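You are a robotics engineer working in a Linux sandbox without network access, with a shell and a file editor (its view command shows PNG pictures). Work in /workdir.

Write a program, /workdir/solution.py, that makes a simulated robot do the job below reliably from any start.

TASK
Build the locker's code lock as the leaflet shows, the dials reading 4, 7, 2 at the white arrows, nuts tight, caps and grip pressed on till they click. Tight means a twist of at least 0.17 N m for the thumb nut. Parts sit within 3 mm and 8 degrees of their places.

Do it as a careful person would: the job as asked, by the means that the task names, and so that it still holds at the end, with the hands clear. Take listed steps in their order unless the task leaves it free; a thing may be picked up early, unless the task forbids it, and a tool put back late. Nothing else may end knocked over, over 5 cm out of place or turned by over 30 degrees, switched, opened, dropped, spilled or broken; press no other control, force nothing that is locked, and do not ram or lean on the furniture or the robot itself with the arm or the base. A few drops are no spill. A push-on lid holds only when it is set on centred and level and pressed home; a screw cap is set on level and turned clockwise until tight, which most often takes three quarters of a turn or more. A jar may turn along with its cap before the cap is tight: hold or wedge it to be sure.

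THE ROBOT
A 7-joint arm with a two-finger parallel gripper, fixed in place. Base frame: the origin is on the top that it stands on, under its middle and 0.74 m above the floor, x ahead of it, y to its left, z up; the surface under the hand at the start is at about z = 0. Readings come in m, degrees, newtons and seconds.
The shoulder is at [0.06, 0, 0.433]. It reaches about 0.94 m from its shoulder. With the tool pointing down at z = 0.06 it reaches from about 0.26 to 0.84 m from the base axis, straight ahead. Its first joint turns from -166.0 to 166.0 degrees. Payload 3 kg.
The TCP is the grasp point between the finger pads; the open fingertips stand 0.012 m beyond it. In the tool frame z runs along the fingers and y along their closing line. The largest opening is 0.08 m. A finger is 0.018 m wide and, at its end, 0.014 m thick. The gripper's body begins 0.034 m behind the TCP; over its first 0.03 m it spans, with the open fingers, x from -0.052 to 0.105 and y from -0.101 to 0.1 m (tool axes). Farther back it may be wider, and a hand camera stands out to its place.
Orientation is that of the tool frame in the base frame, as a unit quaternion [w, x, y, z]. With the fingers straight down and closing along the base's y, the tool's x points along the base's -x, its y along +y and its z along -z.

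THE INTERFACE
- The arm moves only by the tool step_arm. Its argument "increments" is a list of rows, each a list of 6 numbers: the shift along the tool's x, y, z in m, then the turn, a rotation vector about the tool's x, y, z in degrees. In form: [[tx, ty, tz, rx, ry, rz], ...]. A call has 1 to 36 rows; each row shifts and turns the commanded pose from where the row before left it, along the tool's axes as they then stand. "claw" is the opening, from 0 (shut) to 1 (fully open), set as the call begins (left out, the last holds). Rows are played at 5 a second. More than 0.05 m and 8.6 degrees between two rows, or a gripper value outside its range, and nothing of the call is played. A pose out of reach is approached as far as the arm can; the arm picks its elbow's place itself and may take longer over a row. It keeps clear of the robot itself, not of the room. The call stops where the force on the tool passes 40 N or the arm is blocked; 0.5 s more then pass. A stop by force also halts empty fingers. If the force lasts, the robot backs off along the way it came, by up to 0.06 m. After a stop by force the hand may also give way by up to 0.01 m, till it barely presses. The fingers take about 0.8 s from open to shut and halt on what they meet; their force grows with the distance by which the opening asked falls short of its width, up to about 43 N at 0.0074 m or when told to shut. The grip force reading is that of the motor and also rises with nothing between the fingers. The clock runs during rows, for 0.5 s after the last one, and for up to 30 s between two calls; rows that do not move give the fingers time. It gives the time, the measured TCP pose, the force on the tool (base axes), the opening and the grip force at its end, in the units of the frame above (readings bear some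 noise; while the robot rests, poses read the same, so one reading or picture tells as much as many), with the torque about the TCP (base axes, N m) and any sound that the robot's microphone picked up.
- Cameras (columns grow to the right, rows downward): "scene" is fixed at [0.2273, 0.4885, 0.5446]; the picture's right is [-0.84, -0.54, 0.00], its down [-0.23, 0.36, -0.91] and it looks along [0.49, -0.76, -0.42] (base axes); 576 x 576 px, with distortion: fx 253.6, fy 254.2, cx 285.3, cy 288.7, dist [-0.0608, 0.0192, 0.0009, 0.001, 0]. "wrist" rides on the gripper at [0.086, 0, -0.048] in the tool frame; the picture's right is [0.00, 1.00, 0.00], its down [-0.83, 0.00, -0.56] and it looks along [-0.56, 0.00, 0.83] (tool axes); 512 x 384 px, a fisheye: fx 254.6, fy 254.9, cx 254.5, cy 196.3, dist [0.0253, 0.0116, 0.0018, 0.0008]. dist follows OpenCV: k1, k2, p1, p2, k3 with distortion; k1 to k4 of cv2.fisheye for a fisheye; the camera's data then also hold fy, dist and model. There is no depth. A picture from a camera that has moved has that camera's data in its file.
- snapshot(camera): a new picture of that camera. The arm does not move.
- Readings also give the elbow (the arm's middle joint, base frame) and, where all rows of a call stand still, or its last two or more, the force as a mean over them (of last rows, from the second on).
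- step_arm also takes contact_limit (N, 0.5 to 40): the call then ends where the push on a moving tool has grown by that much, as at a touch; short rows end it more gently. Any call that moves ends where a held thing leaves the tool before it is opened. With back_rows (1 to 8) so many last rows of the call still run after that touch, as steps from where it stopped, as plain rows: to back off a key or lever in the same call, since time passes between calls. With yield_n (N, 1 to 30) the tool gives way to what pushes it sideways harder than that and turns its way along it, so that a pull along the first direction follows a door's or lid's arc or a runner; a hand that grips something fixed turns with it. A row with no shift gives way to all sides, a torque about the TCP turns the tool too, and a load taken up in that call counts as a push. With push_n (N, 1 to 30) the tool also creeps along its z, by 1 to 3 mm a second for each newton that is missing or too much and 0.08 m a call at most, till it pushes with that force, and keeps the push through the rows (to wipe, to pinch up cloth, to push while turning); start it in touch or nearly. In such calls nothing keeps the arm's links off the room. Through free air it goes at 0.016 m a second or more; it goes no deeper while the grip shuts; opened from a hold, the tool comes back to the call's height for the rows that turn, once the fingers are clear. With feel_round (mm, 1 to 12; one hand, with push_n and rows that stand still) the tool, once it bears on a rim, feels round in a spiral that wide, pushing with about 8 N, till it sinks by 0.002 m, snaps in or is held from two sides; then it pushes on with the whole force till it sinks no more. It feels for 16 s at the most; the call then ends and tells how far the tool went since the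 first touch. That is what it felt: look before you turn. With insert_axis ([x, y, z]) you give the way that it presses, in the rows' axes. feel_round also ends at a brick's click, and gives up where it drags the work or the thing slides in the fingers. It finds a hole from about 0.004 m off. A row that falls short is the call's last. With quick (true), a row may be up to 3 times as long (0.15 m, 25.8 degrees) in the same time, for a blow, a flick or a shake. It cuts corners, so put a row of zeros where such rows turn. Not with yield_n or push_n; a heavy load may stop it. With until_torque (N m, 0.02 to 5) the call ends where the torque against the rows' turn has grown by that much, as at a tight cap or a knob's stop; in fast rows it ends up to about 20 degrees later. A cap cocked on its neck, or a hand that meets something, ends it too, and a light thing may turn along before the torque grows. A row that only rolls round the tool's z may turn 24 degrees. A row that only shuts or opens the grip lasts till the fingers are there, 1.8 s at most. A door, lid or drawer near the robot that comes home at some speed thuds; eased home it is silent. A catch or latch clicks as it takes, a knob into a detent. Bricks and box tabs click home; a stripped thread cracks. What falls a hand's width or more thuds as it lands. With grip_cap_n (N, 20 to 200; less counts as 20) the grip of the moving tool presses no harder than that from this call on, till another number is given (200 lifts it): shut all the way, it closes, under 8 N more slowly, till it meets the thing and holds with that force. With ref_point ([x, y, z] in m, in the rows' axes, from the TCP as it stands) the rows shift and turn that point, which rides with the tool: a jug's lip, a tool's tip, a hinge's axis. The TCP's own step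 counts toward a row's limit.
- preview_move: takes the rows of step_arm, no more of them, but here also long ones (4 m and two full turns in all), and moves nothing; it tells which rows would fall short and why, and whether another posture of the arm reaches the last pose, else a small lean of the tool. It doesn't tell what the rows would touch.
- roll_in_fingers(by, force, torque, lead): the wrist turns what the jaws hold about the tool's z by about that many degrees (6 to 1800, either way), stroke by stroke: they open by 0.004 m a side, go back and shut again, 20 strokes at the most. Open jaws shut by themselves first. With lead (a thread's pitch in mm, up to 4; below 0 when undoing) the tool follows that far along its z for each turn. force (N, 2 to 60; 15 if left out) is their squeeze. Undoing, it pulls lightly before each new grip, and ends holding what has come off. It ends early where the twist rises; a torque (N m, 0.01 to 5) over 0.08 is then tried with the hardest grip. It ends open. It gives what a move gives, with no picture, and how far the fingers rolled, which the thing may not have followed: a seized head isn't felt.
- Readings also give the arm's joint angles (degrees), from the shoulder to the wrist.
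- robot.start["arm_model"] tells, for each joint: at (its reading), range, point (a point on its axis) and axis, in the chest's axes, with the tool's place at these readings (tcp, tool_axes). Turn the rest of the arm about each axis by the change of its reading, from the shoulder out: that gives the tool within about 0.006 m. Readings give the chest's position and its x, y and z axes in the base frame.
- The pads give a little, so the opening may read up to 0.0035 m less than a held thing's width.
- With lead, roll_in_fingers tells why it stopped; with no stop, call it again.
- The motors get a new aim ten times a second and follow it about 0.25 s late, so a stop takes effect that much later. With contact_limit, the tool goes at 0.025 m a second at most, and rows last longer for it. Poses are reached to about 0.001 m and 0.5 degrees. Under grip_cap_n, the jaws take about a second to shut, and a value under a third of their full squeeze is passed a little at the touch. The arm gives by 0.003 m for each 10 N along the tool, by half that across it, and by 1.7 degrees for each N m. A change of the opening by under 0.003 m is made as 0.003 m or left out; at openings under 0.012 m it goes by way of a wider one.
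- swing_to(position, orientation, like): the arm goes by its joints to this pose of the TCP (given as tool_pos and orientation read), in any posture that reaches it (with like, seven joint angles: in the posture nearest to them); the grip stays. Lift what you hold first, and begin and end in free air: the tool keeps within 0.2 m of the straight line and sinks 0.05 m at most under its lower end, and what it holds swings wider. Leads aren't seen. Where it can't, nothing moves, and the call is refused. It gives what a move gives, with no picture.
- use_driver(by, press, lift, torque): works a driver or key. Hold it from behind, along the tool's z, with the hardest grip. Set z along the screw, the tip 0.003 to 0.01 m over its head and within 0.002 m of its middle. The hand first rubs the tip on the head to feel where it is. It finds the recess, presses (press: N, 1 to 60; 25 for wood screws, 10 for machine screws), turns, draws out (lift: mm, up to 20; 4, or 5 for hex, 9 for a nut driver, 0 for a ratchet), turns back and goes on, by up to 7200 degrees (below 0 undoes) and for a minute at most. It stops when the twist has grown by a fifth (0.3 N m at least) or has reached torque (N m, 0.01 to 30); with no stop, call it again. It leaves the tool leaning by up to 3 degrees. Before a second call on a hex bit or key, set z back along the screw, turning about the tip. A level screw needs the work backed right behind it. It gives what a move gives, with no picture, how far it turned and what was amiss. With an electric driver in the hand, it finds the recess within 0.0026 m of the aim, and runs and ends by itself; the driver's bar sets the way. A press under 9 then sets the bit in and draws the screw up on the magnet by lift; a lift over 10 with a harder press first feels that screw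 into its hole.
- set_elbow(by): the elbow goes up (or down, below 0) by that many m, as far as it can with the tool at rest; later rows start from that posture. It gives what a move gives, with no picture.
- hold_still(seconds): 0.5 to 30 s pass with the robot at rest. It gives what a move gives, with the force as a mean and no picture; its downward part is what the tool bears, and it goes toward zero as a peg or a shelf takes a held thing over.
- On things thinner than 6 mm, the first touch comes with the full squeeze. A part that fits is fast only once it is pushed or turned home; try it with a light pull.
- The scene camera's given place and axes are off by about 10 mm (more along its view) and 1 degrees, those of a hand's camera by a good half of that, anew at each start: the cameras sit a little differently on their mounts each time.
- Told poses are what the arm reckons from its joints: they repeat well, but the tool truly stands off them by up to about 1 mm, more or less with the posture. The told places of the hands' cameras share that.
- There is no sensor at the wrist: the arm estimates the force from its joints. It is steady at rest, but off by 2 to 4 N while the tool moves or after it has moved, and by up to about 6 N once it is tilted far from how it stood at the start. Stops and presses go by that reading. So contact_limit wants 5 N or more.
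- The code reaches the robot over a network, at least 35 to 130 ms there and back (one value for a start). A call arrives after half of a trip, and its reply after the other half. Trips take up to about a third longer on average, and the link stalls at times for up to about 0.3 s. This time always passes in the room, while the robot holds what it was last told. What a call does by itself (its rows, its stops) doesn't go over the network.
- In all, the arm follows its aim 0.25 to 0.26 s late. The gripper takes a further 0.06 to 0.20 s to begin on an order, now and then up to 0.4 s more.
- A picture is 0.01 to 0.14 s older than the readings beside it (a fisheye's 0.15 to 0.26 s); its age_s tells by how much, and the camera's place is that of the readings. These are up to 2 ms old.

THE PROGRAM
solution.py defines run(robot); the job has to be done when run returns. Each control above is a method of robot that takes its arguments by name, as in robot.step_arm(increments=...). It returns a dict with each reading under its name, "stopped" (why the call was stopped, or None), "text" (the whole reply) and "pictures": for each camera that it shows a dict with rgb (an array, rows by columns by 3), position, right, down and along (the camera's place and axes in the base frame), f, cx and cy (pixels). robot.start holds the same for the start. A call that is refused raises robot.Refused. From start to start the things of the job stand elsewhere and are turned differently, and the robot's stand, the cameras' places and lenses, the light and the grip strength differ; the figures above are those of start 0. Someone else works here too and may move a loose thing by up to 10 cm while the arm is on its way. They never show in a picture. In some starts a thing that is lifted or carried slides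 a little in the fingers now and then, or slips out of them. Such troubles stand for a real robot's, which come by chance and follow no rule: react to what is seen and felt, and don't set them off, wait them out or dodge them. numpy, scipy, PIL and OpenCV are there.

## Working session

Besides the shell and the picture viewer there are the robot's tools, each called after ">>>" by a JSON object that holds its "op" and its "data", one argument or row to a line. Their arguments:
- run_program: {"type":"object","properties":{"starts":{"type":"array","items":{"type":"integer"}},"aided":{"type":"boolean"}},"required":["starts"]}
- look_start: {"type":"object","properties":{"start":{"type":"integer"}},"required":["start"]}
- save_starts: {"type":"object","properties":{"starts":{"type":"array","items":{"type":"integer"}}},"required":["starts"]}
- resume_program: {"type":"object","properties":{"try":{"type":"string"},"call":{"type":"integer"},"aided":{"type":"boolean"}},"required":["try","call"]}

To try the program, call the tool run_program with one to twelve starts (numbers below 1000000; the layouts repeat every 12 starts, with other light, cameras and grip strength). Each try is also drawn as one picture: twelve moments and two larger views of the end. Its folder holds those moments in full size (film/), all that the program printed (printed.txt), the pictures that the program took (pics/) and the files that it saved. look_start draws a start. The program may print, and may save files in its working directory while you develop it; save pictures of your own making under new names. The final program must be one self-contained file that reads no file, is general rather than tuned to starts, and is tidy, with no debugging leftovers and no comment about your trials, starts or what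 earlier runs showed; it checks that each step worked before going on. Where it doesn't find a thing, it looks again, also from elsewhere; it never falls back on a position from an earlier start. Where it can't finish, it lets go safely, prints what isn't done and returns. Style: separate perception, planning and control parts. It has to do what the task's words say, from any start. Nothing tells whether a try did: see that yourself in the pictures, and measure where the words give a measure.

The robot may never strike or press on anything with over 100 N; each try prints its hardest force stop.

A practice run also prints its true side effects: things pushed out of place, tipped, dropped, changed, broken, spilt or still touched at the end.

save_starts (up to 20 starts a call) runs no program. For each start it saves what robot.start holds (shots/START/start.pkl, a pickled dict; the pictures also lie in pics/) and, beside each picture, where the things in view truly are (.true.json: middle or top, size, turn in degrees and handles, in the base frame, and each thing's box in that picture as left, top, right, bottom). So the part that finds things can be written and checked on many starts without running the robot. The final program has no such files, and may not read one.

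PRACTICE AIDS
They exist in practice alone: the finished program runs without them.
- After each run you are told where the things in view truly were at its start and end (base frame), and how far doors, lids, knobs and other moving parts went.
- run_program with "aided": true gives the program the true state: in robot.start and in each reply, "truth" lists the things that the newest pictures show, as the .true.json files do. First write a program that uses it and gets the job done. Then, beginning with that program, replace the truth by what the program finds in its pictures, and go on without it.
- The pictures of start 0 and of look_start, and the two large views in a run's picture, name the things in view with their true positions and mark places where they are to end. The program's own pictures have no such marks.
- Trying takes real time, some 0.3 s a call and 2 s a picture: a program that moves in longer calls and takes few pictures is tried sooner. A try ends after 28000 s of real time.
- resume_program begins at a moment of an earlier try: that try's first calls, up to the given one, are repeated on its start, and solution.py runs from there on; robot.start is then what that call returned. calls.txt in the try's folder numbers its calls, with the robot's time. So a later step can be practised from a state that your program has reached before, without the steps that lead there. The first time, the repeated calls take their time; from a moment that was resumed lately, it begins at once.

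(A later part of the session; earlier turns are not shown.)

```bash
cd /workdir && sed -n '/^STEP 5/,$p' runs/032_start50/log.txt | cut -c1-210 | head -90
```

```text
STEP 5 the left nut call~439 t 1762.3
  pic 105 inspect c441 J 40 45 -7 106 3 44 -14
  pic 106 grasp c445 J 31 41 0 129 1 10 59
    fit fit_standing 0.2 -0.1 0.1 0.0 0.0 0.0 q 0.84
    sink 6.0 err -0.0 0.1 0.1 F -0.5 0.4 2.0 
  pic 107 aim c451 J 1 38 16 125 -29 20 -20
    held -0.1 -0.0 13.6 change -0.1 -0.0 -0.2 -0.0 0.0 0.0 q 0.94
    see_door 0.6 0.0 0.1 -0.0 -0.0 0.0 q 0.93
    sink 6.0 err 0.6 0.0 13.6 F 0.5 1.4 1.9 stop
    sink 12.0 err 0.4 -0.4 13.2 F -1.9 0.8 0.6 stop
    sink 6.0 err -0.4 -0.0 13.4 F -1.1 2.0 1.9 stop
    sink 6.0 err -0.0 0.4 8.6 F 0.5 1.0 4.4 stop
  pic 108 screw_on c463 J -1 38 18 124 -31 21 -23
    see_door -0.2 -0.2 0.1 -0.0 0.0 0.1 q 0.92
    sink 6.0 err 0.3 0.4 0.5 F -1.8 1.2 3.5 
    rolls  at 565.0 185.8 65.3 J -16 48 31 120 -56 27 -107
    rolls 22.4/0.17 22.4/0.13 22.4/0.13 22.4/-0.10 at 564.4 185.2 64.9 J -17 48 31 120 -57 28 -106
    rolls 23.2/0.20 23.2/-0.03 23.2/-0.06 23.2/0.00 at 564.7 185.4 64.6 J -16 48 31 120 -56 28 -106
    rolls 22.4/0.01 22.4/-0.14 22.4/0.13 22.4/-0.09 at 564.0 185.3 65.0 J -17 48 31 120 -57 28 -106
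    rolls 23.2/-0.04 23.2/0.09 23.2/0.08 23.2/0.10 at 564.4 185.6 64.8 J -17 49 32 120 -58 28 -106
    rolls 22.4/0.03 22.4/-0.05 22.4/0.18 22.4/0.01 at 564.4 185.6 65.0 J -18 49 32 120 -58 28 -106
    rolls 23.2/0.04 23.2/0.03 23.2/0.08 23.2/0.15 at 564.3 185.4 64.9 J -18 49 32 120 -58 28 -106
    rolls 22.4/0.05 22.4/-0.01 22.4/0.09 22.4/0.06 at 564.9 186.0 65.2 J -18 49 32 120 -58 28 -106
    rolls 23.2/0.00 23.2/0.06 23.2/0.01 23.2/0.11 at 564.6 185.6 64.8 J -18 49 33 119 -59 29 -105
    rolls 22.4/0.01 22.4/0.06 22.4/0.12 22.4/0.01 at 564.7 185.3 64.8 J -19 50 33 119 -59 29 -105
    rolls 23.2/0.08 23.2/-0.07 23.2/0.12 23.2/0.14 at 565.0 184.9 65.3 J -20 50 34 119 -60 30 -104
    rolls 22.4/-0.03 22.4/0.19 22.4/0.15 23.0/0.28 23.2/0.31 23.2/0.26 23.0/0.06 22.8/0.20 22.4/0.05 22.4/0.03 22.4/0.33 22.6/0.34 22.8/0.12 23.0/0.15 at 564.7 185.7 65.5 J -19 50 34 119 -60 30 -105
  PRINT the left nut stands a twist of 0.22 N m
  pic 109 see_seated c559 J 22 30 -1 130 1 20 -144
    see_door -0.3 -0.2 -0.1 -0.0 -0.0 0.0 q 0.92
    fit see_seated 0.0 -0.0 0.6 0.0 0.0 -0.0 q 0.84
    fit see_seated 0.0 0.0 -3.0 0.0 0.0 -0.0 q 0.85
    fit see_seated 0.0 0.0 4.3 0.0 0.0 0.0 q 0.39
STEP 6 the right nut call~559 t 1981.9
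  pic 110 inspect c561 J 22 39 -12 131 -7 -3 -144
    gone ['dial(64 150 -0)'] new []
  pic 111 grasp c563 J 1 50 5 108 -10 23 -166
    fit fit_standing -0.1 -0.0 -0.3 -0.0 0.0 0.0 q 0.72
    sink 6.0 err 0.2 0.5 0.4 F -0.5 0.8 1.9 
  pic 112 aim c570 J 22 26 -4 152 46 2 -73
    held -0.0 -0.0 13.7 change -0.1 -0.1 -0.3 -0.0 0.0 0.0 q 0.74
    see_door -0.4 -0.0 0.0 -0.0 0.0 -0.1 q 0.91
    sink 6.0 err -0.3 -0.0 2.0 F 1.7 1.0 2.6 stop
  pic 113 screw_on c579 J 8 25 0 156 1 -1 -46
    see_door -0.1 0.1 0.0 -0.0 0.0 -0.0 q 0.94
    sink 6.0 err -0.4 0.4 0.4 F -0.9 0.3 2.7 
    rolls  at 429.8 49.2 65.3 J -0 32 -2 150 -49 -2 -106
    rolls 23.2/-0.02 23.2/0.06 23.2/0.09 23.2/-0.01 at 429.9 49.6 65.0 J 0 32 -2 150 -48 -2 -107
    rolls 22.4/0.02 22.4/0.03 22.4/0.22 22.4/0.13 at 429.8 49.5 65.1 J -1 32 -2 149 -50 -1 -105
    rolls 23.2/0.04 23.2/0.07 23.2/0.16 23.2/0.05 at 430.1 49.5 65.0 J -1 32 -2 149 -50 -2 -105
    rolls 22.4/0.07 22.4/-0.07 22.4/-0.05 22.4/-0.07 at 429.4 49.5 64.4 J -1 32 -2 149 -50 -1 -105
    rolls 23.2/0.12 23.2/-0.01 23.2/-0.05 23.2/-0.03 at 430.3 49.0 65.4 J -2 32 -1 149 -50 -0 -105
    rolls 22.4/-0.08 22.4/-0.06 22.4/0.03 22.4/-0.07 at 429.9 49.3 64.9 J -1 32 -2 149 -50 -1 -104
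    rolls 23.2/0.11 23.2/0.07 23.2/0.12 23.2/0.08 at 430.0 49.2 65.0 J -0 32 -2 150 -46 -1 -108
    rolls 22.4/0.04 22.4/0.04 22.4/0.16 22.4/-0.05 at 429.9 49.2 64.7 J 0 32 -2 149 -48 -1 -106
    rolls 23.2/-0.01 23.2/-0.18 23.2/0.16 23.2/-0.14 at 429.7 49.8 65.3 J -1 32 -2 149 -50 -1 -105
    rolls 22.4/0.08 22.4/0.09 22.4/0.00 22.4/-0.03 at 430.1 49.7 65.3 J -1 32 -1 149 -50 -1 -105
    rolls 23.2/-0.08 23.2/-0.01 23.2/0.11 23.2/0.02 at 430.1 49.5 65.3 J -1 32 -1 149 -50 -1 -105
    rolls 22.4/0.00 22.4/-0.06 22.4/0.09 22.4/0.01 at 430.0 49.3 65.4 J -0 32 -2 150 -47 -2 -107
    rolls 23.2/0.05 23.2/0.08 23.2/-0.07 23.2/-0.03 at 429.7 49.3 65.0 J -0 32 -2 150 -48 -2 -107
    rolls 22.4/0.01 22.4/-0.09 22.4/-0.02 22.4/0.01 at 429.9 49.2 65.4 J -1 32 -2 149 -50 -1 -105
    rolls 23.2/0.11 23.2/-0.02 23.2/-0.04 23.2/-0.11 at 430.2 49.7 65.0 J 0 32 -2 150 -47 -1 -108
    rolls 22.4/-0.01 22.4/-0.08 22.4/0.05 22.4/-0.13 at 429.9 49.4 65.0 J 1 32 -3 150 -47 -2 -107
    rolls 23.2/0.20 23.2/-0.03 23.2/-0.08 23.2/-0.08 at 429.8 49.6 65.4 J 1 32 -3 150 -47 -2 -108
    rolls 22.4/0.01 22.4/0.12 22.4/0.02 22.4/0.13 at 430.0 49.0 64.8 J -0 32 -2 150 -48 -1 -107
    rolls 23.2/0.07 23.2/-0.12 23.2/0.07 23.2/0.00 at 430.1 48.9 65.1 J -1 32 -2 149 -50 -2 -105
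    rolls 22.4/0.02 22.4/0.06 22.4/0.18 22.4/-0.05 at 430.0 49.1 65.1 J -1 32 -2 149 -50 -2 -105
    rolls 23.2/0.02 23.2/0.02 23.2/0.05 23.2/-0.03 at 429.8 49.4 65.5 J -1 32 -2 149 -50 -2 -105
    rolls 22.4/-0.13 22.4/0.04 22.4/0.02 22.4/-0.14 at 429.9 49.7 65.0 J -0 32 -2 150 -48 -2 -107
  SETBACK the right nut is not fast yet
  PRINT the right nut: the right nut is not fast yet
STEP 6 the right nut call~739 t 2314.7
  pic 114 see_seated c743 J 10 17 -0 160 1 3 -144
    see_door 0.4 -0.5 0.0 0.0 -0.0 0.1 q 0.91
    fit see_seated -0.4 -0.1 1.2 0.0 -0.0 0.0 q 0.76
    fit see_seated -0.4 -0.0 -2.4 0.0 -0.0 0.0 q 0.76
    fit see_seated -0.2 -0.2 4.3 0.0 0.0 -0.0 q 0.46
  pic 115 screw_on c747 J 8 25 1 156 4 -1 -48
    see_door -0.7 -0.2 0.1 -0.0 0.0 -0.1 q 0.94
    sink 6.0 err -0.3 -0.5 0.1 F 1.7 2.5 1.9 
    rolls  at 430.3 49.4 64.7 J 1 32 -3 150 -46 -2 -108
    rolls 23.0/0.13 23.0/-0.04 23.0/0.04 23.0/0.00 at 430.6 49.5 64.9 J 1 32 -3 150 -46 -3 -108
    rolls 22.6/0.00 22.4/-0.13 22.4/-0.10 22.4/-0.02 at 430.2 49.2 65.1 J 1 32 -3 150 -47 -2 -108
    rolls 23.2/-0.14 23.2/0.08 23.2/-0.10 23.2/-0.08 at 429.7 49.5 64.3 J 2 32 -4 150 -47 -3 -107
    rolls 22.4/0.00 22.4/0.05 22.4/0.03 22.4/-0.02 at 430.0 49.3 64.7 J 1 32 -3 150 -47 -2 -108
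    rolls 23.2/0.05 23.2/-0.10 23.2/-0.08 23.2/0.09 at 429.9 49.3 64.8 J 1 32 -3 150 -45 -2 -109
    rolls 22.4/0.02 22.4/-0.02 22.4/-0.01 22.4/-0.05 at 430.1 49.3 64.5 J 2 32 -4 150 -47 -3 -108
    rolls 23.2/-0.04 23.2/-0.06 23.2/-0.01 23.2/-0.03 at 430.2 49.7 64.8 J 1 32 -3 150 -46 -2 -109
    rolls 22.4/-0.05 22.4/0.11 22.4/-0.17 22.4/0.09 at 429.8 49.5 64.8 J 2 32 -4 150 -47 -3 -108
    rolls 23.2/-0.04 23.2/-0.03 23.2/0.07 23.2/-0.03 at 430.4 49.6 64.7 J 1 32 -3 150 -47 -2 -107
```

```bash
cd /workdir && ls && wc -l src/*.py && cat build.sh && ls dev runs | head -100
```

```text
build.sh
dev
pics
runs
shots
solution.py
src
src_ctx4
src_ctx6
start0
   234 src/a_geometry.py
   219 src/b_models.py
   565 src/c_perception.py
   418 src/d_planning.py
   107 src/e_arm.py
   553 src/f_job.py
  2096 total
#!/bin/bash
# build.sh [extra dev file]
cd /workdir; cat src/[a-z]_*.py $@ > solution.py
dev:
base.py
boltfit.py
cal18.pkl
cam.py
e1.py
ed.py
fallen.py
fit.py
heldtest.py
log.py
notch.pkl
notch.py
off.py
p1.py
plan.py
refit.py
resume.txt
show.py
sum.py
surv.py
upplan.py
x1.py
x10.py
x11.py
x12.py
x2.py
x3.py
x4.py
x5.py
x6.py
x7.py
x8.py
x9.py

runs:
002_start1
003_start5
004_start5
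005_start5
006_start5
007_start5
008_start5
009_start8
010_start10
011_start10
012_start10
013_start10
014_start10
015_start10
016_start10
017_start10
018_start12
018_start13
018_start14
018_start15
018_start16
018_start17
018_start18
018_start19
018_start20
018_start21
018_start22
018_start23
019_start22
020_start24
021_start25
021_start26
021_start27
022_start27
023_start28
023_start30
023_start31
023_start32
023_start35
023_start37
024_start28
025_start30
026_start28
026_start32
027_start32
028_start40
028_start43
028_start44
028_start45
029_start32
030_start43
030_start44
030_start46
030_start47
030_start48
030_start49
030_start50
030_start51
031_start50
032_start50
```

```bash
cd /workdir && cat src/f_job.py
```

```text
class Job:
    """Goes through the leaflet's steps, checking each one and mending what goes wrong."""

    def __init__(self, robot):
        self.arm, self.eyes = Arm(robot), Eyes(robot)
        self.bench = None
        self.part = None
        self.held = None
        self.seated = {}
        self.fast = set()
        self.done = []

    # ------------------------------------------------------------------ moving and looking

    def load(self):
        return None if self.held is None else carry(self.held, self.part.kind.hull)

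    def withdraw(self):
        """Rises straight up till the hand and what it holds are clear of all things."""
        arm = self.arm
        height = self.bench.clear_heights([arm.pose], self.load())[0]
        arm.move(at_height(arm.pose, max(height, arm.pose[2, 3])), stride=12)

    def swing_round(self, goal):
        """Takes the empty hand up and swings it to a pose near the goal."""
        arm, bench = self.arm, self.bench
        height = SWING_HEIGHT + 1.5 * max(arm.skew - 60, 0)
        arm.move(*bench.route(arm.pose, bench.swing_pose(arm.pose, max(height, arm.pose[2, 3]))))
        for _ in range(4):
            if arm.pose[2, 3] < height - 10:
                arm.move(at_height(arm.pose, height))
        if arm.pose[2, 3] < (SWING_HEIGHT + height) / 2 - 10:
            raise Setback('the hand does not get high enough to swing')
        arm.swing(bench.swing_pose(goal, max(height, goal[2, 3])))

    def go(self, goal, **options):
        """Travels to the goal over all things, with whatever is in the hand."""
        arm = self.arm
        try:
            if self.held is None and (arm.skew > 40 or turns_far(arm.pose, goal)):
                self.swing_round(goal)
            arm.travel(*self.bench.route(arm.pose, goal, self.load()), **options)
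        except Setback:
            if self.held is None:
                self.bench.failed.append(goal)
            raise

    def look(self):
        return self.eyes.look(self.arm.pose, self.arm.opening)

    def look_at(self, target, height, slants, swing=0.0):
        """A picture of the target, taken with the empty hand wide open."""
        for rise in (0, 40, -25):
            views = self.bench.views(target, height + rise, slants, heading_of(self.arm.pose) + swing)
            if views:
                self.go(views[0], claw=1.0)
                return self.look()
        raise Setback('there is no place to look from')

    def find_door(self):
        """Finds the door from afar, then calibrates the hand's camera on it."""
        arm = self.arm
        rough, _ = spot_door(self.eyes.overview(), (100, 900, -700, 700))
        places = [rough[:3, 3], *(place_at(bearing, 480, 0) for bearing in (0, 50, -50))]
        for place, swing in itertools.product(places, (0, 60)):
            arm.travel(at_height(arm.pose, 340), claw=1.0)
            arm.swing(at_height(viewpoint(place, bearing_of(place) + swing, 15, 300, 5), 340))
            door = locate_door(self.look(), around(place, 300))
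            if door is None:
                continue
            self.bench = Bench(door)
            arm.swing(self.bench.swing_pose(tool_pose(door[:3, 3], heading_of(arm.pose)), 2 * SWING_HEIGHT))
            views = [view for x, heading in ((-100, 90), (100, 90), (0, 180), (100, 270), (-100, 270), (0, 0))
                     for view in self.bench.views(carry(door, (x, 0, 20)), 170, (22, 14, 35), yaw_of(door) + heading)[:1]]
            pictures = []
            for view in sorted(views, key=heading_of):
                self.go(view)
                pictures.append(self.look())
            door = self.eyes.calibrate(pictures, door)
            if door is not None:
                self.bench = Bench(door)
                return
        raise Setback('the door was not found')

    def find_door_again(self):
        """Finds the door, with all that is built onto it, after it has been shifted."""
        bench = self.bench
        built = [(part.kind.shape, inverse(bench.door.pose) @ part.pose) for part in bench.built]
        for swing in SWINGS:
            picture = self.look_at(bench.door.place, 250, (14, 24, 0), swing)
            door = locate_door(picture, around(bench.door.place, 300), built)
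            if door is not None:
                bench.move_door(at_height(door, bench.door.place[2]))
                return

    def review(self, picture, box):
        """Brings the list of loose parts up to date with what a picture shows in a box of the board's frame."""
        bench = self.bench
        screens = bench.screens()
        judged = [part for part in bench.loose if in_view(picture, part, screens)]
        bench.update(spot_parts(picture, bench.board, box, screens, judged), judged)

    def survey(self, kinds):
        """Looks over the board, and again from elsewhere, till all parts of the kinds are known."""
        bench = self.bench
        rounds = ((250, 0, grid(-280, 280, 30, 30, 280)), (190, 180, grid(-340, 340, -55, 115, 170)))
        for height, swing, spots in rounds:
            targets = list(carry(bench.board, spots))
            while targets and any(map(bench.lacks, kinds)):
                targets.sort(key=lambda target: length(target - self.arm.pose[:3, 3]))
                with contextlib.suppress(Setback):
                    self.review(self.look_at(targets.pop(0), height, (24, 14, 35), swing), WHOLE_BOARD)

    def see_fallen(self, kind, pictures, place, reach):
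        bench = self.bench
        box = around(carry(inverse(bench.board), place), reach)
        return spot_fallen(pictures, kind, bench.board, box, bench.screens(), bench.things())

    def examine(self, part):
        """Looks at a fallen part from all sides; returns it as it is found there, or None."""
        kind = part.kind
        pictures = [self.look_at(part.middle, 170 if kind.long else 125, (32, 24, 40, 14), swing) for swing in (0, 120, 120)]
        part = self.see_fallen(kind, pictures, part.middle, 20)
        return Part(kind, flipped(kind, part.pose)) if part is not None and upside_down(pictures, part) else part

    def search(self, kind, places):
        """Looks at the places in turn for missing parts of a kind, and stands those that have fallen on the board."""
        for place in places:
            part = None
            with contextlib.suppress(Setback):
                if self.bench.lacks(kind):
                    pictures = [self.look_at(place, 210, (14, 24, 0, 35))]
                    self.review(pictures[0], WHOLE_BOARD)
                if self.bench.lacks(kind):
                    pictures.append(self.look_at(place, 170, (30, 22, 38), 120))
                    part = self.see_fallen(kind, pictures, place, 100)
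                    part = part and self.examine(part)
            if part is not None:
                self.retrieve(part)

    def gather(self, kind):
        """Makes sure that all parts of a kind are known, looking first where one was last seen."""
        bench = self.bench
        last = bench.last_seen.pop(kind, None)
        if last is not None:
            self.search(kind, [np.r_[last[:2], bench.board[2, 3]]])
        self.survey([kind])
        start = self.arm.pose[:3, 3] if last is None else last
        self.search(kind, sorted(carry(bench.board, grid(-375, 375, -160, 140, 150)), key=lambda place: length(place - start)))

    def inspect(self, part):
        """Looks at a part from straight above; returns it as it is found there."""
        bench, kind = self.bench, part.kind
        bench.last_seen[kind] = part.place
        for swing in (0, 120):
            picture = self.look_at(part.place, 170 if kind.long else 125, (0, 8, -8, 16, -16, 25), swing)
            self.review(picture, around(carry(inverse(bench.board), part.place), 60 + kind.radius))
            part = next((other for other in bench.loose if other.kind is kind and length(other.place - part.place) < 15), None)
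            if part is None:
                raise Setback(f'the {kind.name} is no longer where it was seen')
            if upside_down([picture], part):
                bench.loose.remove(part)
                self.retrieve(Part(kind, flipped(kind, part.pose)))
                raise Setback(f'the {kind.name} lay upside down')
            pose = orient(picture, part, bench.screens()) if kind in (WHEEL, DIAL) else part.pose
            if pose is not None:
                part.pose = pose
                return part
        raise Setback(f'the turn of the {kind.name} could not be read')

    def see_door(self, picture, seat, screens=()):
        """Brings the door's pose up to date, most exactly at a seat; the screens may hide some of it."""
        bench = self.bench
        pose, quality = refine([picture], DOOR.shape, bench.door.pose, (0.4, 0.4, 0.15, 0.05, 0.05, 0.2), (7, 5, 4, 3, 2, 1.5, 1.5),
                               bench.screens(bench.door) + list(screens), bench.door.pose @ seat)
        if quality < 0.55:
            raise DoorMoved('the door is not where it was')
        bench.move_door(levelled(pose @ seat) @ inverse(seat))

    # ------------------------------------------------------------------ handling

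    def reach_round(self, part, tool, proud=0.0):
        """Lowers the open jaws over a part, which may stand proud of its place."""
        arm, kind = self.arm, part.kind
        if arm.lower(tool, kind.height + proud - kind.lowest_tips + 2) > 2.5 and arm.sink(tool, TOUCH) > 2.5 or arm.off(tool) > 4:
            self.bench.failed.append(tool)
            raise Setback(f'the fingers met something beside the {kind.name}')
        if arm.stopped:
            arm.rise(1)

    def hover(self, part, tool):
        """Takes the open jaws to just over a grasp of a part. Returns a picture from there."""
        kind = part.kind
        self.go(shift(z=kind.height - kind.lowest_tips + 10) @ tool, claw=(kind.width + 2 * JAW_GAP) / FULL_OPENING)
        return self.look()

    def grasp(self, part, tool):
        """Takes a loose part with the tool at this pose, after a last look at it."""
        kind, picture = part.kind, self.hover(part, tool)
        pose, quality = fit_standing(picture, part, self.bench.screens(), self.bench.board)
        if quality < kind.least - 0.1 or length(pose[:2, 3] - part.place[:2]) > 5:
            raise Setback(f'the {kind.name} has been moved')
        tool, part.pose = pose @ inverse(part.pose) @ tool, pose
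        self.reach_round(part, tool)
        self.arm.jaws(0)
        self.bench.loose.remove(part)
        self.part, self.held = part, centred(kind, inverse(self.arm.pose) @ pose)
        self.check_grip(kind)

    def check_grip(self, kind):
        if not -4 < self.arm.opening - kind.width < 2:
            raise Setback(f'the {kind.name} is not in the fingers as it should be')

    def see_held(self, picture):
        """Measures how the part sits in the fingers."""
        kind = self.part.kind
        self.check_grip(kind)
        held, quality = fit_held(picture, kind, self.held)
        if quality < kind.least - 0.15 or tilt_of(held @ inverse(self.held)) > 5:
            raise Setback(f'the {kind.name} has shifted in the fingers')
        self.held = held

    def let_go(self):
        """Opens the jaws a little and lifts them clear."""
        self.arm.jaws(self.arm.opening + 9)
        self.held = None
        self.withdraw()

    def set_down(self, tool):
        """Puts the part in the hand on the board, with the tool at this pose."""
        part = self.part
        self.go(shift(z=LOAD_CLEARANCE) @ tool)
        self.arm.sink(shift(z=-3) @ tool, TOUCH)
        part.pose = at_height(levelled(self.arm.pose @ self.held), self.bench.board[2, 3])
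        self.bench.loose.append(part)
        self.let_go()

    def set_aside(self, part):
        """Shifts a part to a spot from which it can go to its seat."""
        step = next(step for step in STEPS if step.kind is part.kind and step not in self.seated)
        way = self.bench.way_aside(part, step, heading_of(self.arm.pose))
        if way is None:
            raise Setback(f'the {part.kind.name} lies where it cannot be taken')
        self.grasp(part, way[0])
        self.set_down(way[1])

    def retrieve(self, part):
        """Takes a fallen part and sets it on the board, upright if that can be done in one go."""
        arm, bench, kind = self.arm, self.bench, part.kind
        print(f'a {kind.name} has fallen and is taken up again')
        bench.last_seen[kind] = part.place
        way = bench.way_up(part)
        if way is None:
            raise Setback(f'the {kind.name} lies where it cannot be taken')
        opening, up, down = way
        bench.loose.append(part)
        try:
            self.go(shift(z=kind.height + 20) @ up, claw=opening / FULL_OPENING)
            self.reach_round(part, up)
        finally:
            bench.loose.remove(part)
        arm.jaws(0)
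        if arm.opening < 6:
            raise Setback(f'the fingers missed the {kind.name}')
        self.part, self.held = part, inverse(up) @ part.pose
        self.set_down(down)

    def pick_up(self, step):
        """Takes a part for the step, first shifting it or a neighbour if need be. Returns the tool's pose at the seat."""
        bench, kind = self.bench, step.kind
        self.gather(kind)
        parts = [part for part in bench.loose if part.kind is kind]
        if not parts:
            raise Setback(f'no {kind.name} was found')
        part = min(parts, key=lambda part: length(part.place - bench.door.place))
        for _ in range(3):
            part = self.inspect(part)
            plan = bench.grasp_for(part, step, heading_of(self.arm.pose))
            if plan is not None:
                self.grasp(part, plan[0])
                return plan[1]
            other = bench.in_the_way(part, heading_of(self.arm.pose))
            self.set_aside(part if other is part else self.inspect(other))
        raise Setback(f'there is no way to take the {kind.name} to its seat')

    # ------------------------------------------------------------------ placing

    def seat_of(self, step):
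        """Where the step's part belongs; the grip goes with the bolt, which has some play."""
        if step.kind is GRIP:
            return self.seated[STEPS[0]].pose @ inverse(BOLT_SEAT) @ step.seat
        return self.bench.door.pose @ step.seat

    def aim(self, step, tool):
        """Holds the part over its seat and looks. Returns the tool's pose with the part seated."""
        self.go(shift(z=step.rise + LOAD_CLEARANCE) @ tool)
        picture = self.look()
        self.see_held(picture)
        in_hand = [(step.kind.shape, picture.tool @ self.held)]
        self.see_door(picture, step.seat, in_hand)
        bolt = self.seated.get(STEPS[0])
        if step.kind is GRIP:
            bolt.pose = fit_post(picture, self.bench.door.pose @ BOLT_SEAT, self.bench.screens(bolt) + in_hand)
        goal = self.seat_of(step)
        if step.kind is WHEEL:
            bolt.pose = fit_bolt(picture, bolt.pose, self.bench.screens(bolt) + in_hand)
            goal = facing(goal, bolt.pose)
        if not step.kind.round:
            tool = turn(z=yaw_of(goal) - yaw_of(tool @ self.held)) @ tool
        return shift(*(goal[:3, 3] - (tool @ self.held)[:3, 3])) @ tool

    def insert(self, step, tool):
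        """Lowers the part into its place, feeling about where it catches. Tells whether it went in."""
        arm, kind = self.arm, step.kind
        deep = shift(z=-2) @ tool
        left = arm.lower(deep, step.rise + 4) - 2
        for _ in range(3):
            if left > kind.proud + 1.5:
                left = arm.sink(deep, NUDGE) - 2
            if left <= kind.proud + 1.5:
                return True
            for trial in wiggles(kind, deep, self.held, left < step.rise - 1.4):
                arm.move(at_height(trial, arm.pose[2, 3] + 2), stride=3)
                now = arm.sink(trial, TOUCH) - 2
                self.check_grip(kind)
                if now < left - 1.2:
                    deep, left = trial, now
                    break
            else:
                break
        if left > kind.proud + 1.5:
            arm.move(at_height(deep, arm.pose[2, 3] + 1), stride=3)
            arm.push(NUDGE, feel_round=4)
        return arm.pose[2, 3] - tool[2, 3] <= kind.proud + 1.5

    def straighten(self, step, pose):
        """Turns the part in the jaws from its pose to that of its seat; the bolt is shifted too."""
        seat, start = self.seat_of(step), shift(*pose[:3, 3])
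        end = shift(*seat[:2, 3], pose[2, 3]) if step.kind is BOLT else start
        self.arm.move(end @ turn(z=yaw_of(seat) - yaw_of(pose)) @ inverse(start) @ self.arm.pose, rest=3)

    def place(self, step):
        """Takes a part and sets it on its seat."""
        kind, tool = step.kind, self.pick_up(step)
        for _ in range(2):
            tool = self.aim(step, tool)
            if self.insert(step, tool):
                break
        else:
            raise Setback(f'{step.name} would not go in')
        self.check_grip(kind)
        if kind in (WHEEL, DIAL):
            self.straighten(step, self.arm.pose @ self.held)
        self.part.pose = self.seat_of(step)
        self.seated[step] = self.part
        self.bench.built.append(self.part)
        self.let_go()

    # ------------------------------------------------------------------ fastening

    def try_twist(self, angle):
        """Turns on in small steps. Returns the torque read where the nut's corners press the jaws apart."""
        arm, readings = self.arm, []
        for _ in range(10):
            arm.roll(angle / 10, 8)
            readings.append((arm.opening, arm.torque))
        openings, torques = np.transpose(readings)
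        start = np.argmax(openings[2:] - openings[:-2])
        return torques[start:start + 3].mean()

    def stroke(self):
        """Grips the nut and turns. Returns the angle turned and, if the nut stood fast, the torque read."""
        arm = self.arm
        arm.jaws(0)
        self.check_grip(NUT)
        narrowest = arm.opening
        for turned in np.linspace(0, NUT_STROKE, 5)[1:]:
            arm.roll(NUT_STROKE / 4, 13)
            narrowest = min(narrowest, arm.opening)
            if arm.opening > narrowest + 0.3:
                return turned + 40, self.try_twist(40)
        return NUT_STROKE, None

    def screw_on(self, step):
        """Runs the nut down its stud, stroke by stroke, and tightens it. Tells whether the twist was enough."""
        arm, nut, idle = self.arm, self.seated[step], []

        def grasp_pose():
            place = carry(self.seat_of(step), (0, 0, NUT.tips + FINGER_TIP + 1.5))
            return tool_pose(place, bearing_of(place) + np.mean(HEADING_RANGE))

        self.see_door(self.hover(nut, shift(z=NUT.proud) @ grasp_pose()), step.seat)
        self.reach_round(nut, grasp_pose(), NUT.proud)
        arm.roll(-NUT_STROKE / 2, 20)
        for _ in range(NUT_STROKES):
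            turned, torque = self.stroke()
            arm.jaws(NUT.width + 2 * JAW_GAP)
            idle.append(arm.torque)
            arm.roll(-turned, 20)
            if torque is not None and torque - np.mean(idle) > NUT_TWIST + 0.02:
                print(f'{step.name} stands a twist of {torque - np.mean(idle):.2f} N m')
                return True
        return False

    def press_on(self, step):
        """Presses a cap or the grip home with the shut fingertips. Tells whether it clicked."""
        arm, kind = self.arm, step.kind
        over = tool_pose(carry(self.seat_of(step), (0, 0, kind.face + FINGER_TIP)), heading_of(arm.pose))
        self.go(shift(z=12) @ over, claw=0.0)
        arm.lower(shift(z=-2) @ over, kind.proud + 5)
        for force in PRESSES:
            if 'snap' not in arm.heard:
                arm.push(force)
        if 'snap' not in arm.heard:
            arm.move(shift(z=-8) @ arm.pose, stride=0.7)
        arm.push(TOUCH)
        arm.rise(6)
        return 'snap' in arm.heard

    # ------------------------------------------------------------------ checking

    def see_seated(self, step, swing):
        """The pose in which the step's part is seen to sit, or None."""
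        bench, kind, part = self.bench, step.kind, self.seated[step]
        picture = self.look_at(part.place, 170 if kind.long else 125, (30, 22, 38) if kind.round else (0, 8, 16), swing)
        self.see_door(picture, step.seat)
        spreads = (1 if kind is GRIP else 0.3,) * 2 + (3, 0.01, 0.01) if kind.round else (2, 2, 0.3, 0.01, 0.01)
        pose, quality = max((fit_part(picture, Part(kind, shift(z=lift) @ self.seat_of(step)), bench.screens(part), spreads)
                             for lift in {0, kind.proud / 2, kind.proud}), key=lambda fit: fit[1])
        if quality < kind.least - 0.1:
            return None
        return orient(picture, Part(kind, pose), bench.screens(part)) if kind in (WHEEL, DIAL) else pose

    def trim(self, step):
        """Takes hold of a seated part and sets it straight."""
        bench, part = self.bench, self.seated[step]
        plan = bench.grasp_for(part, step, heading_of(self.arm.pose))
        if plan is not None:
            tool = inverse(bench.door.pose) @ plan[0]
            self.see_door(self.hover(part, shift(z=10) @ plan[0]), step.seat)
            self.reach_round(part, bench.door.pose @ tool)
            self.arm.jaws(0)
            self.straighten(step, part.pose)
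            self.let_go()

    def confirm(self, step):
        """Checks by eye, from other sides too, that the part sits in its place, and mends it if not."""
        part, kind, seen = self.seated[step], step.kind, []
        for swing in SWINGS:
            pose = self.see_seated(step, swing)
            if pose is None:
                continue
            error = untwist(inverse(self.seat_of(step)) @ pose)
            if (step.askew(error) or step in self.done and not step.fulfilled(error)) and not seen:
                part.pose = pose if kind is BOLT else self.seat_of(step) @ turn(z=error[5])
                self.trim(step)
            elif step.fulfilled(error):
                part.pose = pose
                return
            seen.append(pose)
        if step in self.fast and not seen:
            return
        if kind.round:
            self.fast.discard(step)
        elif len(seen) != 1 and step not in self.done:
            self.unseat(step, seen)
        raise Setback(f'{step.name} is not seen in its place')

    def unseat(self, step, poses=()):
        """Counts a part as loose again, at the last of the poses in which it was seen, or else as missing."""
        self.bench.built.remove(self.seated.pop(step))
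        self.bench.loose += [Part(step.kind, pose) for pose in poses[-1:]]
        self.bench.last_seen[step.kind] = self.seat_of(step)[:3, 3]

    # ------------------------------------------------------------------ the whole job

    def fit(self, step):
        """Carries a step through from wherever it stands."""
        loosely_set = step.kind.round and step in self.seated and step not in self.fast
        if loosely_set and all(self.see_seated(step, swing) is None for swing in SWINGS):
            self.unseat(step)
        if step not in self.seated:
            self.arm.heard = ''
            self.place(step)
        if step.kind.round and step not in self.fast:
            fast = self.screw_on(step) if step.kind is NUT else 'snap' in self.arm.heard or self.press_on(step)
            self.withdraw()
            if not fast:
                raise Setback(f'{step.name} is not fast yet')
            self.fast.add(step)
        self.confirm(step)

    def free_hand(self):
        """Sets down what the hand holds and lifts it clear."""
        arm, bench = self.arm, self.bench
        if self.held is None and arm.opening > 1.5 and arm.gripping:
            self.let_go()
        self.withdraw()
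        if self.held is not None and arm.opening > 5:
            _, tool, _ = next(bench.ways_down(self.part, arm.pose, self.held, bench.free_spots(self.part)), (None,) * 3)
            if tool is None:
                raise Setback(f'there is no room to set the {self.part.kind.name} down')
            self.set_down(tool)
        elif self.held is not None:
            bench.last_seen[self.part.kind] = arm.pose[:3, 3]
            self.held = None

    def persist(self, step):
        """Tries a step several times over. Tells whether it is done."""
        setback = None
        for _ in range(ATTEMPTS):
            try:
                if setback is not None:
                    self.free_hand()
                if isinstance(setback, DoorMoved):
                    self.find_door_again()
                self.fit(step)
                return True
            except Setback as trouble:
                setback = trouble
                print(f'{step.name}: {trouble}')
        return False

    def build(self):
        self.find_door()
        self.survey(KINDS)
        for step in STEPS[len(self.done):]:
            if not self.persist(step):
                return
            self.done.append(step)
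        for step in STEPS:
            if step.kind is DIAL and not self.persist(step):
                self.done.remove(step)

    def finish(self):
        """Lets go safely, takes the hand clear and tells how the job stands."""
        if self.bench is not None:
            for _ in range(3):
                with contextlib.suppress(Setback):
                    self.free_hand()
                    self.go(self.bench.swing_pose(self.arm.pose, SWING_HEIGHT + 50))
                    break
        missing = [step.name for step in STEPS if step not in self.done]
        print('Not done: ' + ', '.join(missing) if missing else 'The lock is built.')


def run(robot):
    job = Job(robot)
    try:
        job.build()
    except Setback as setback:
        print(setback)
    job.finish()
```

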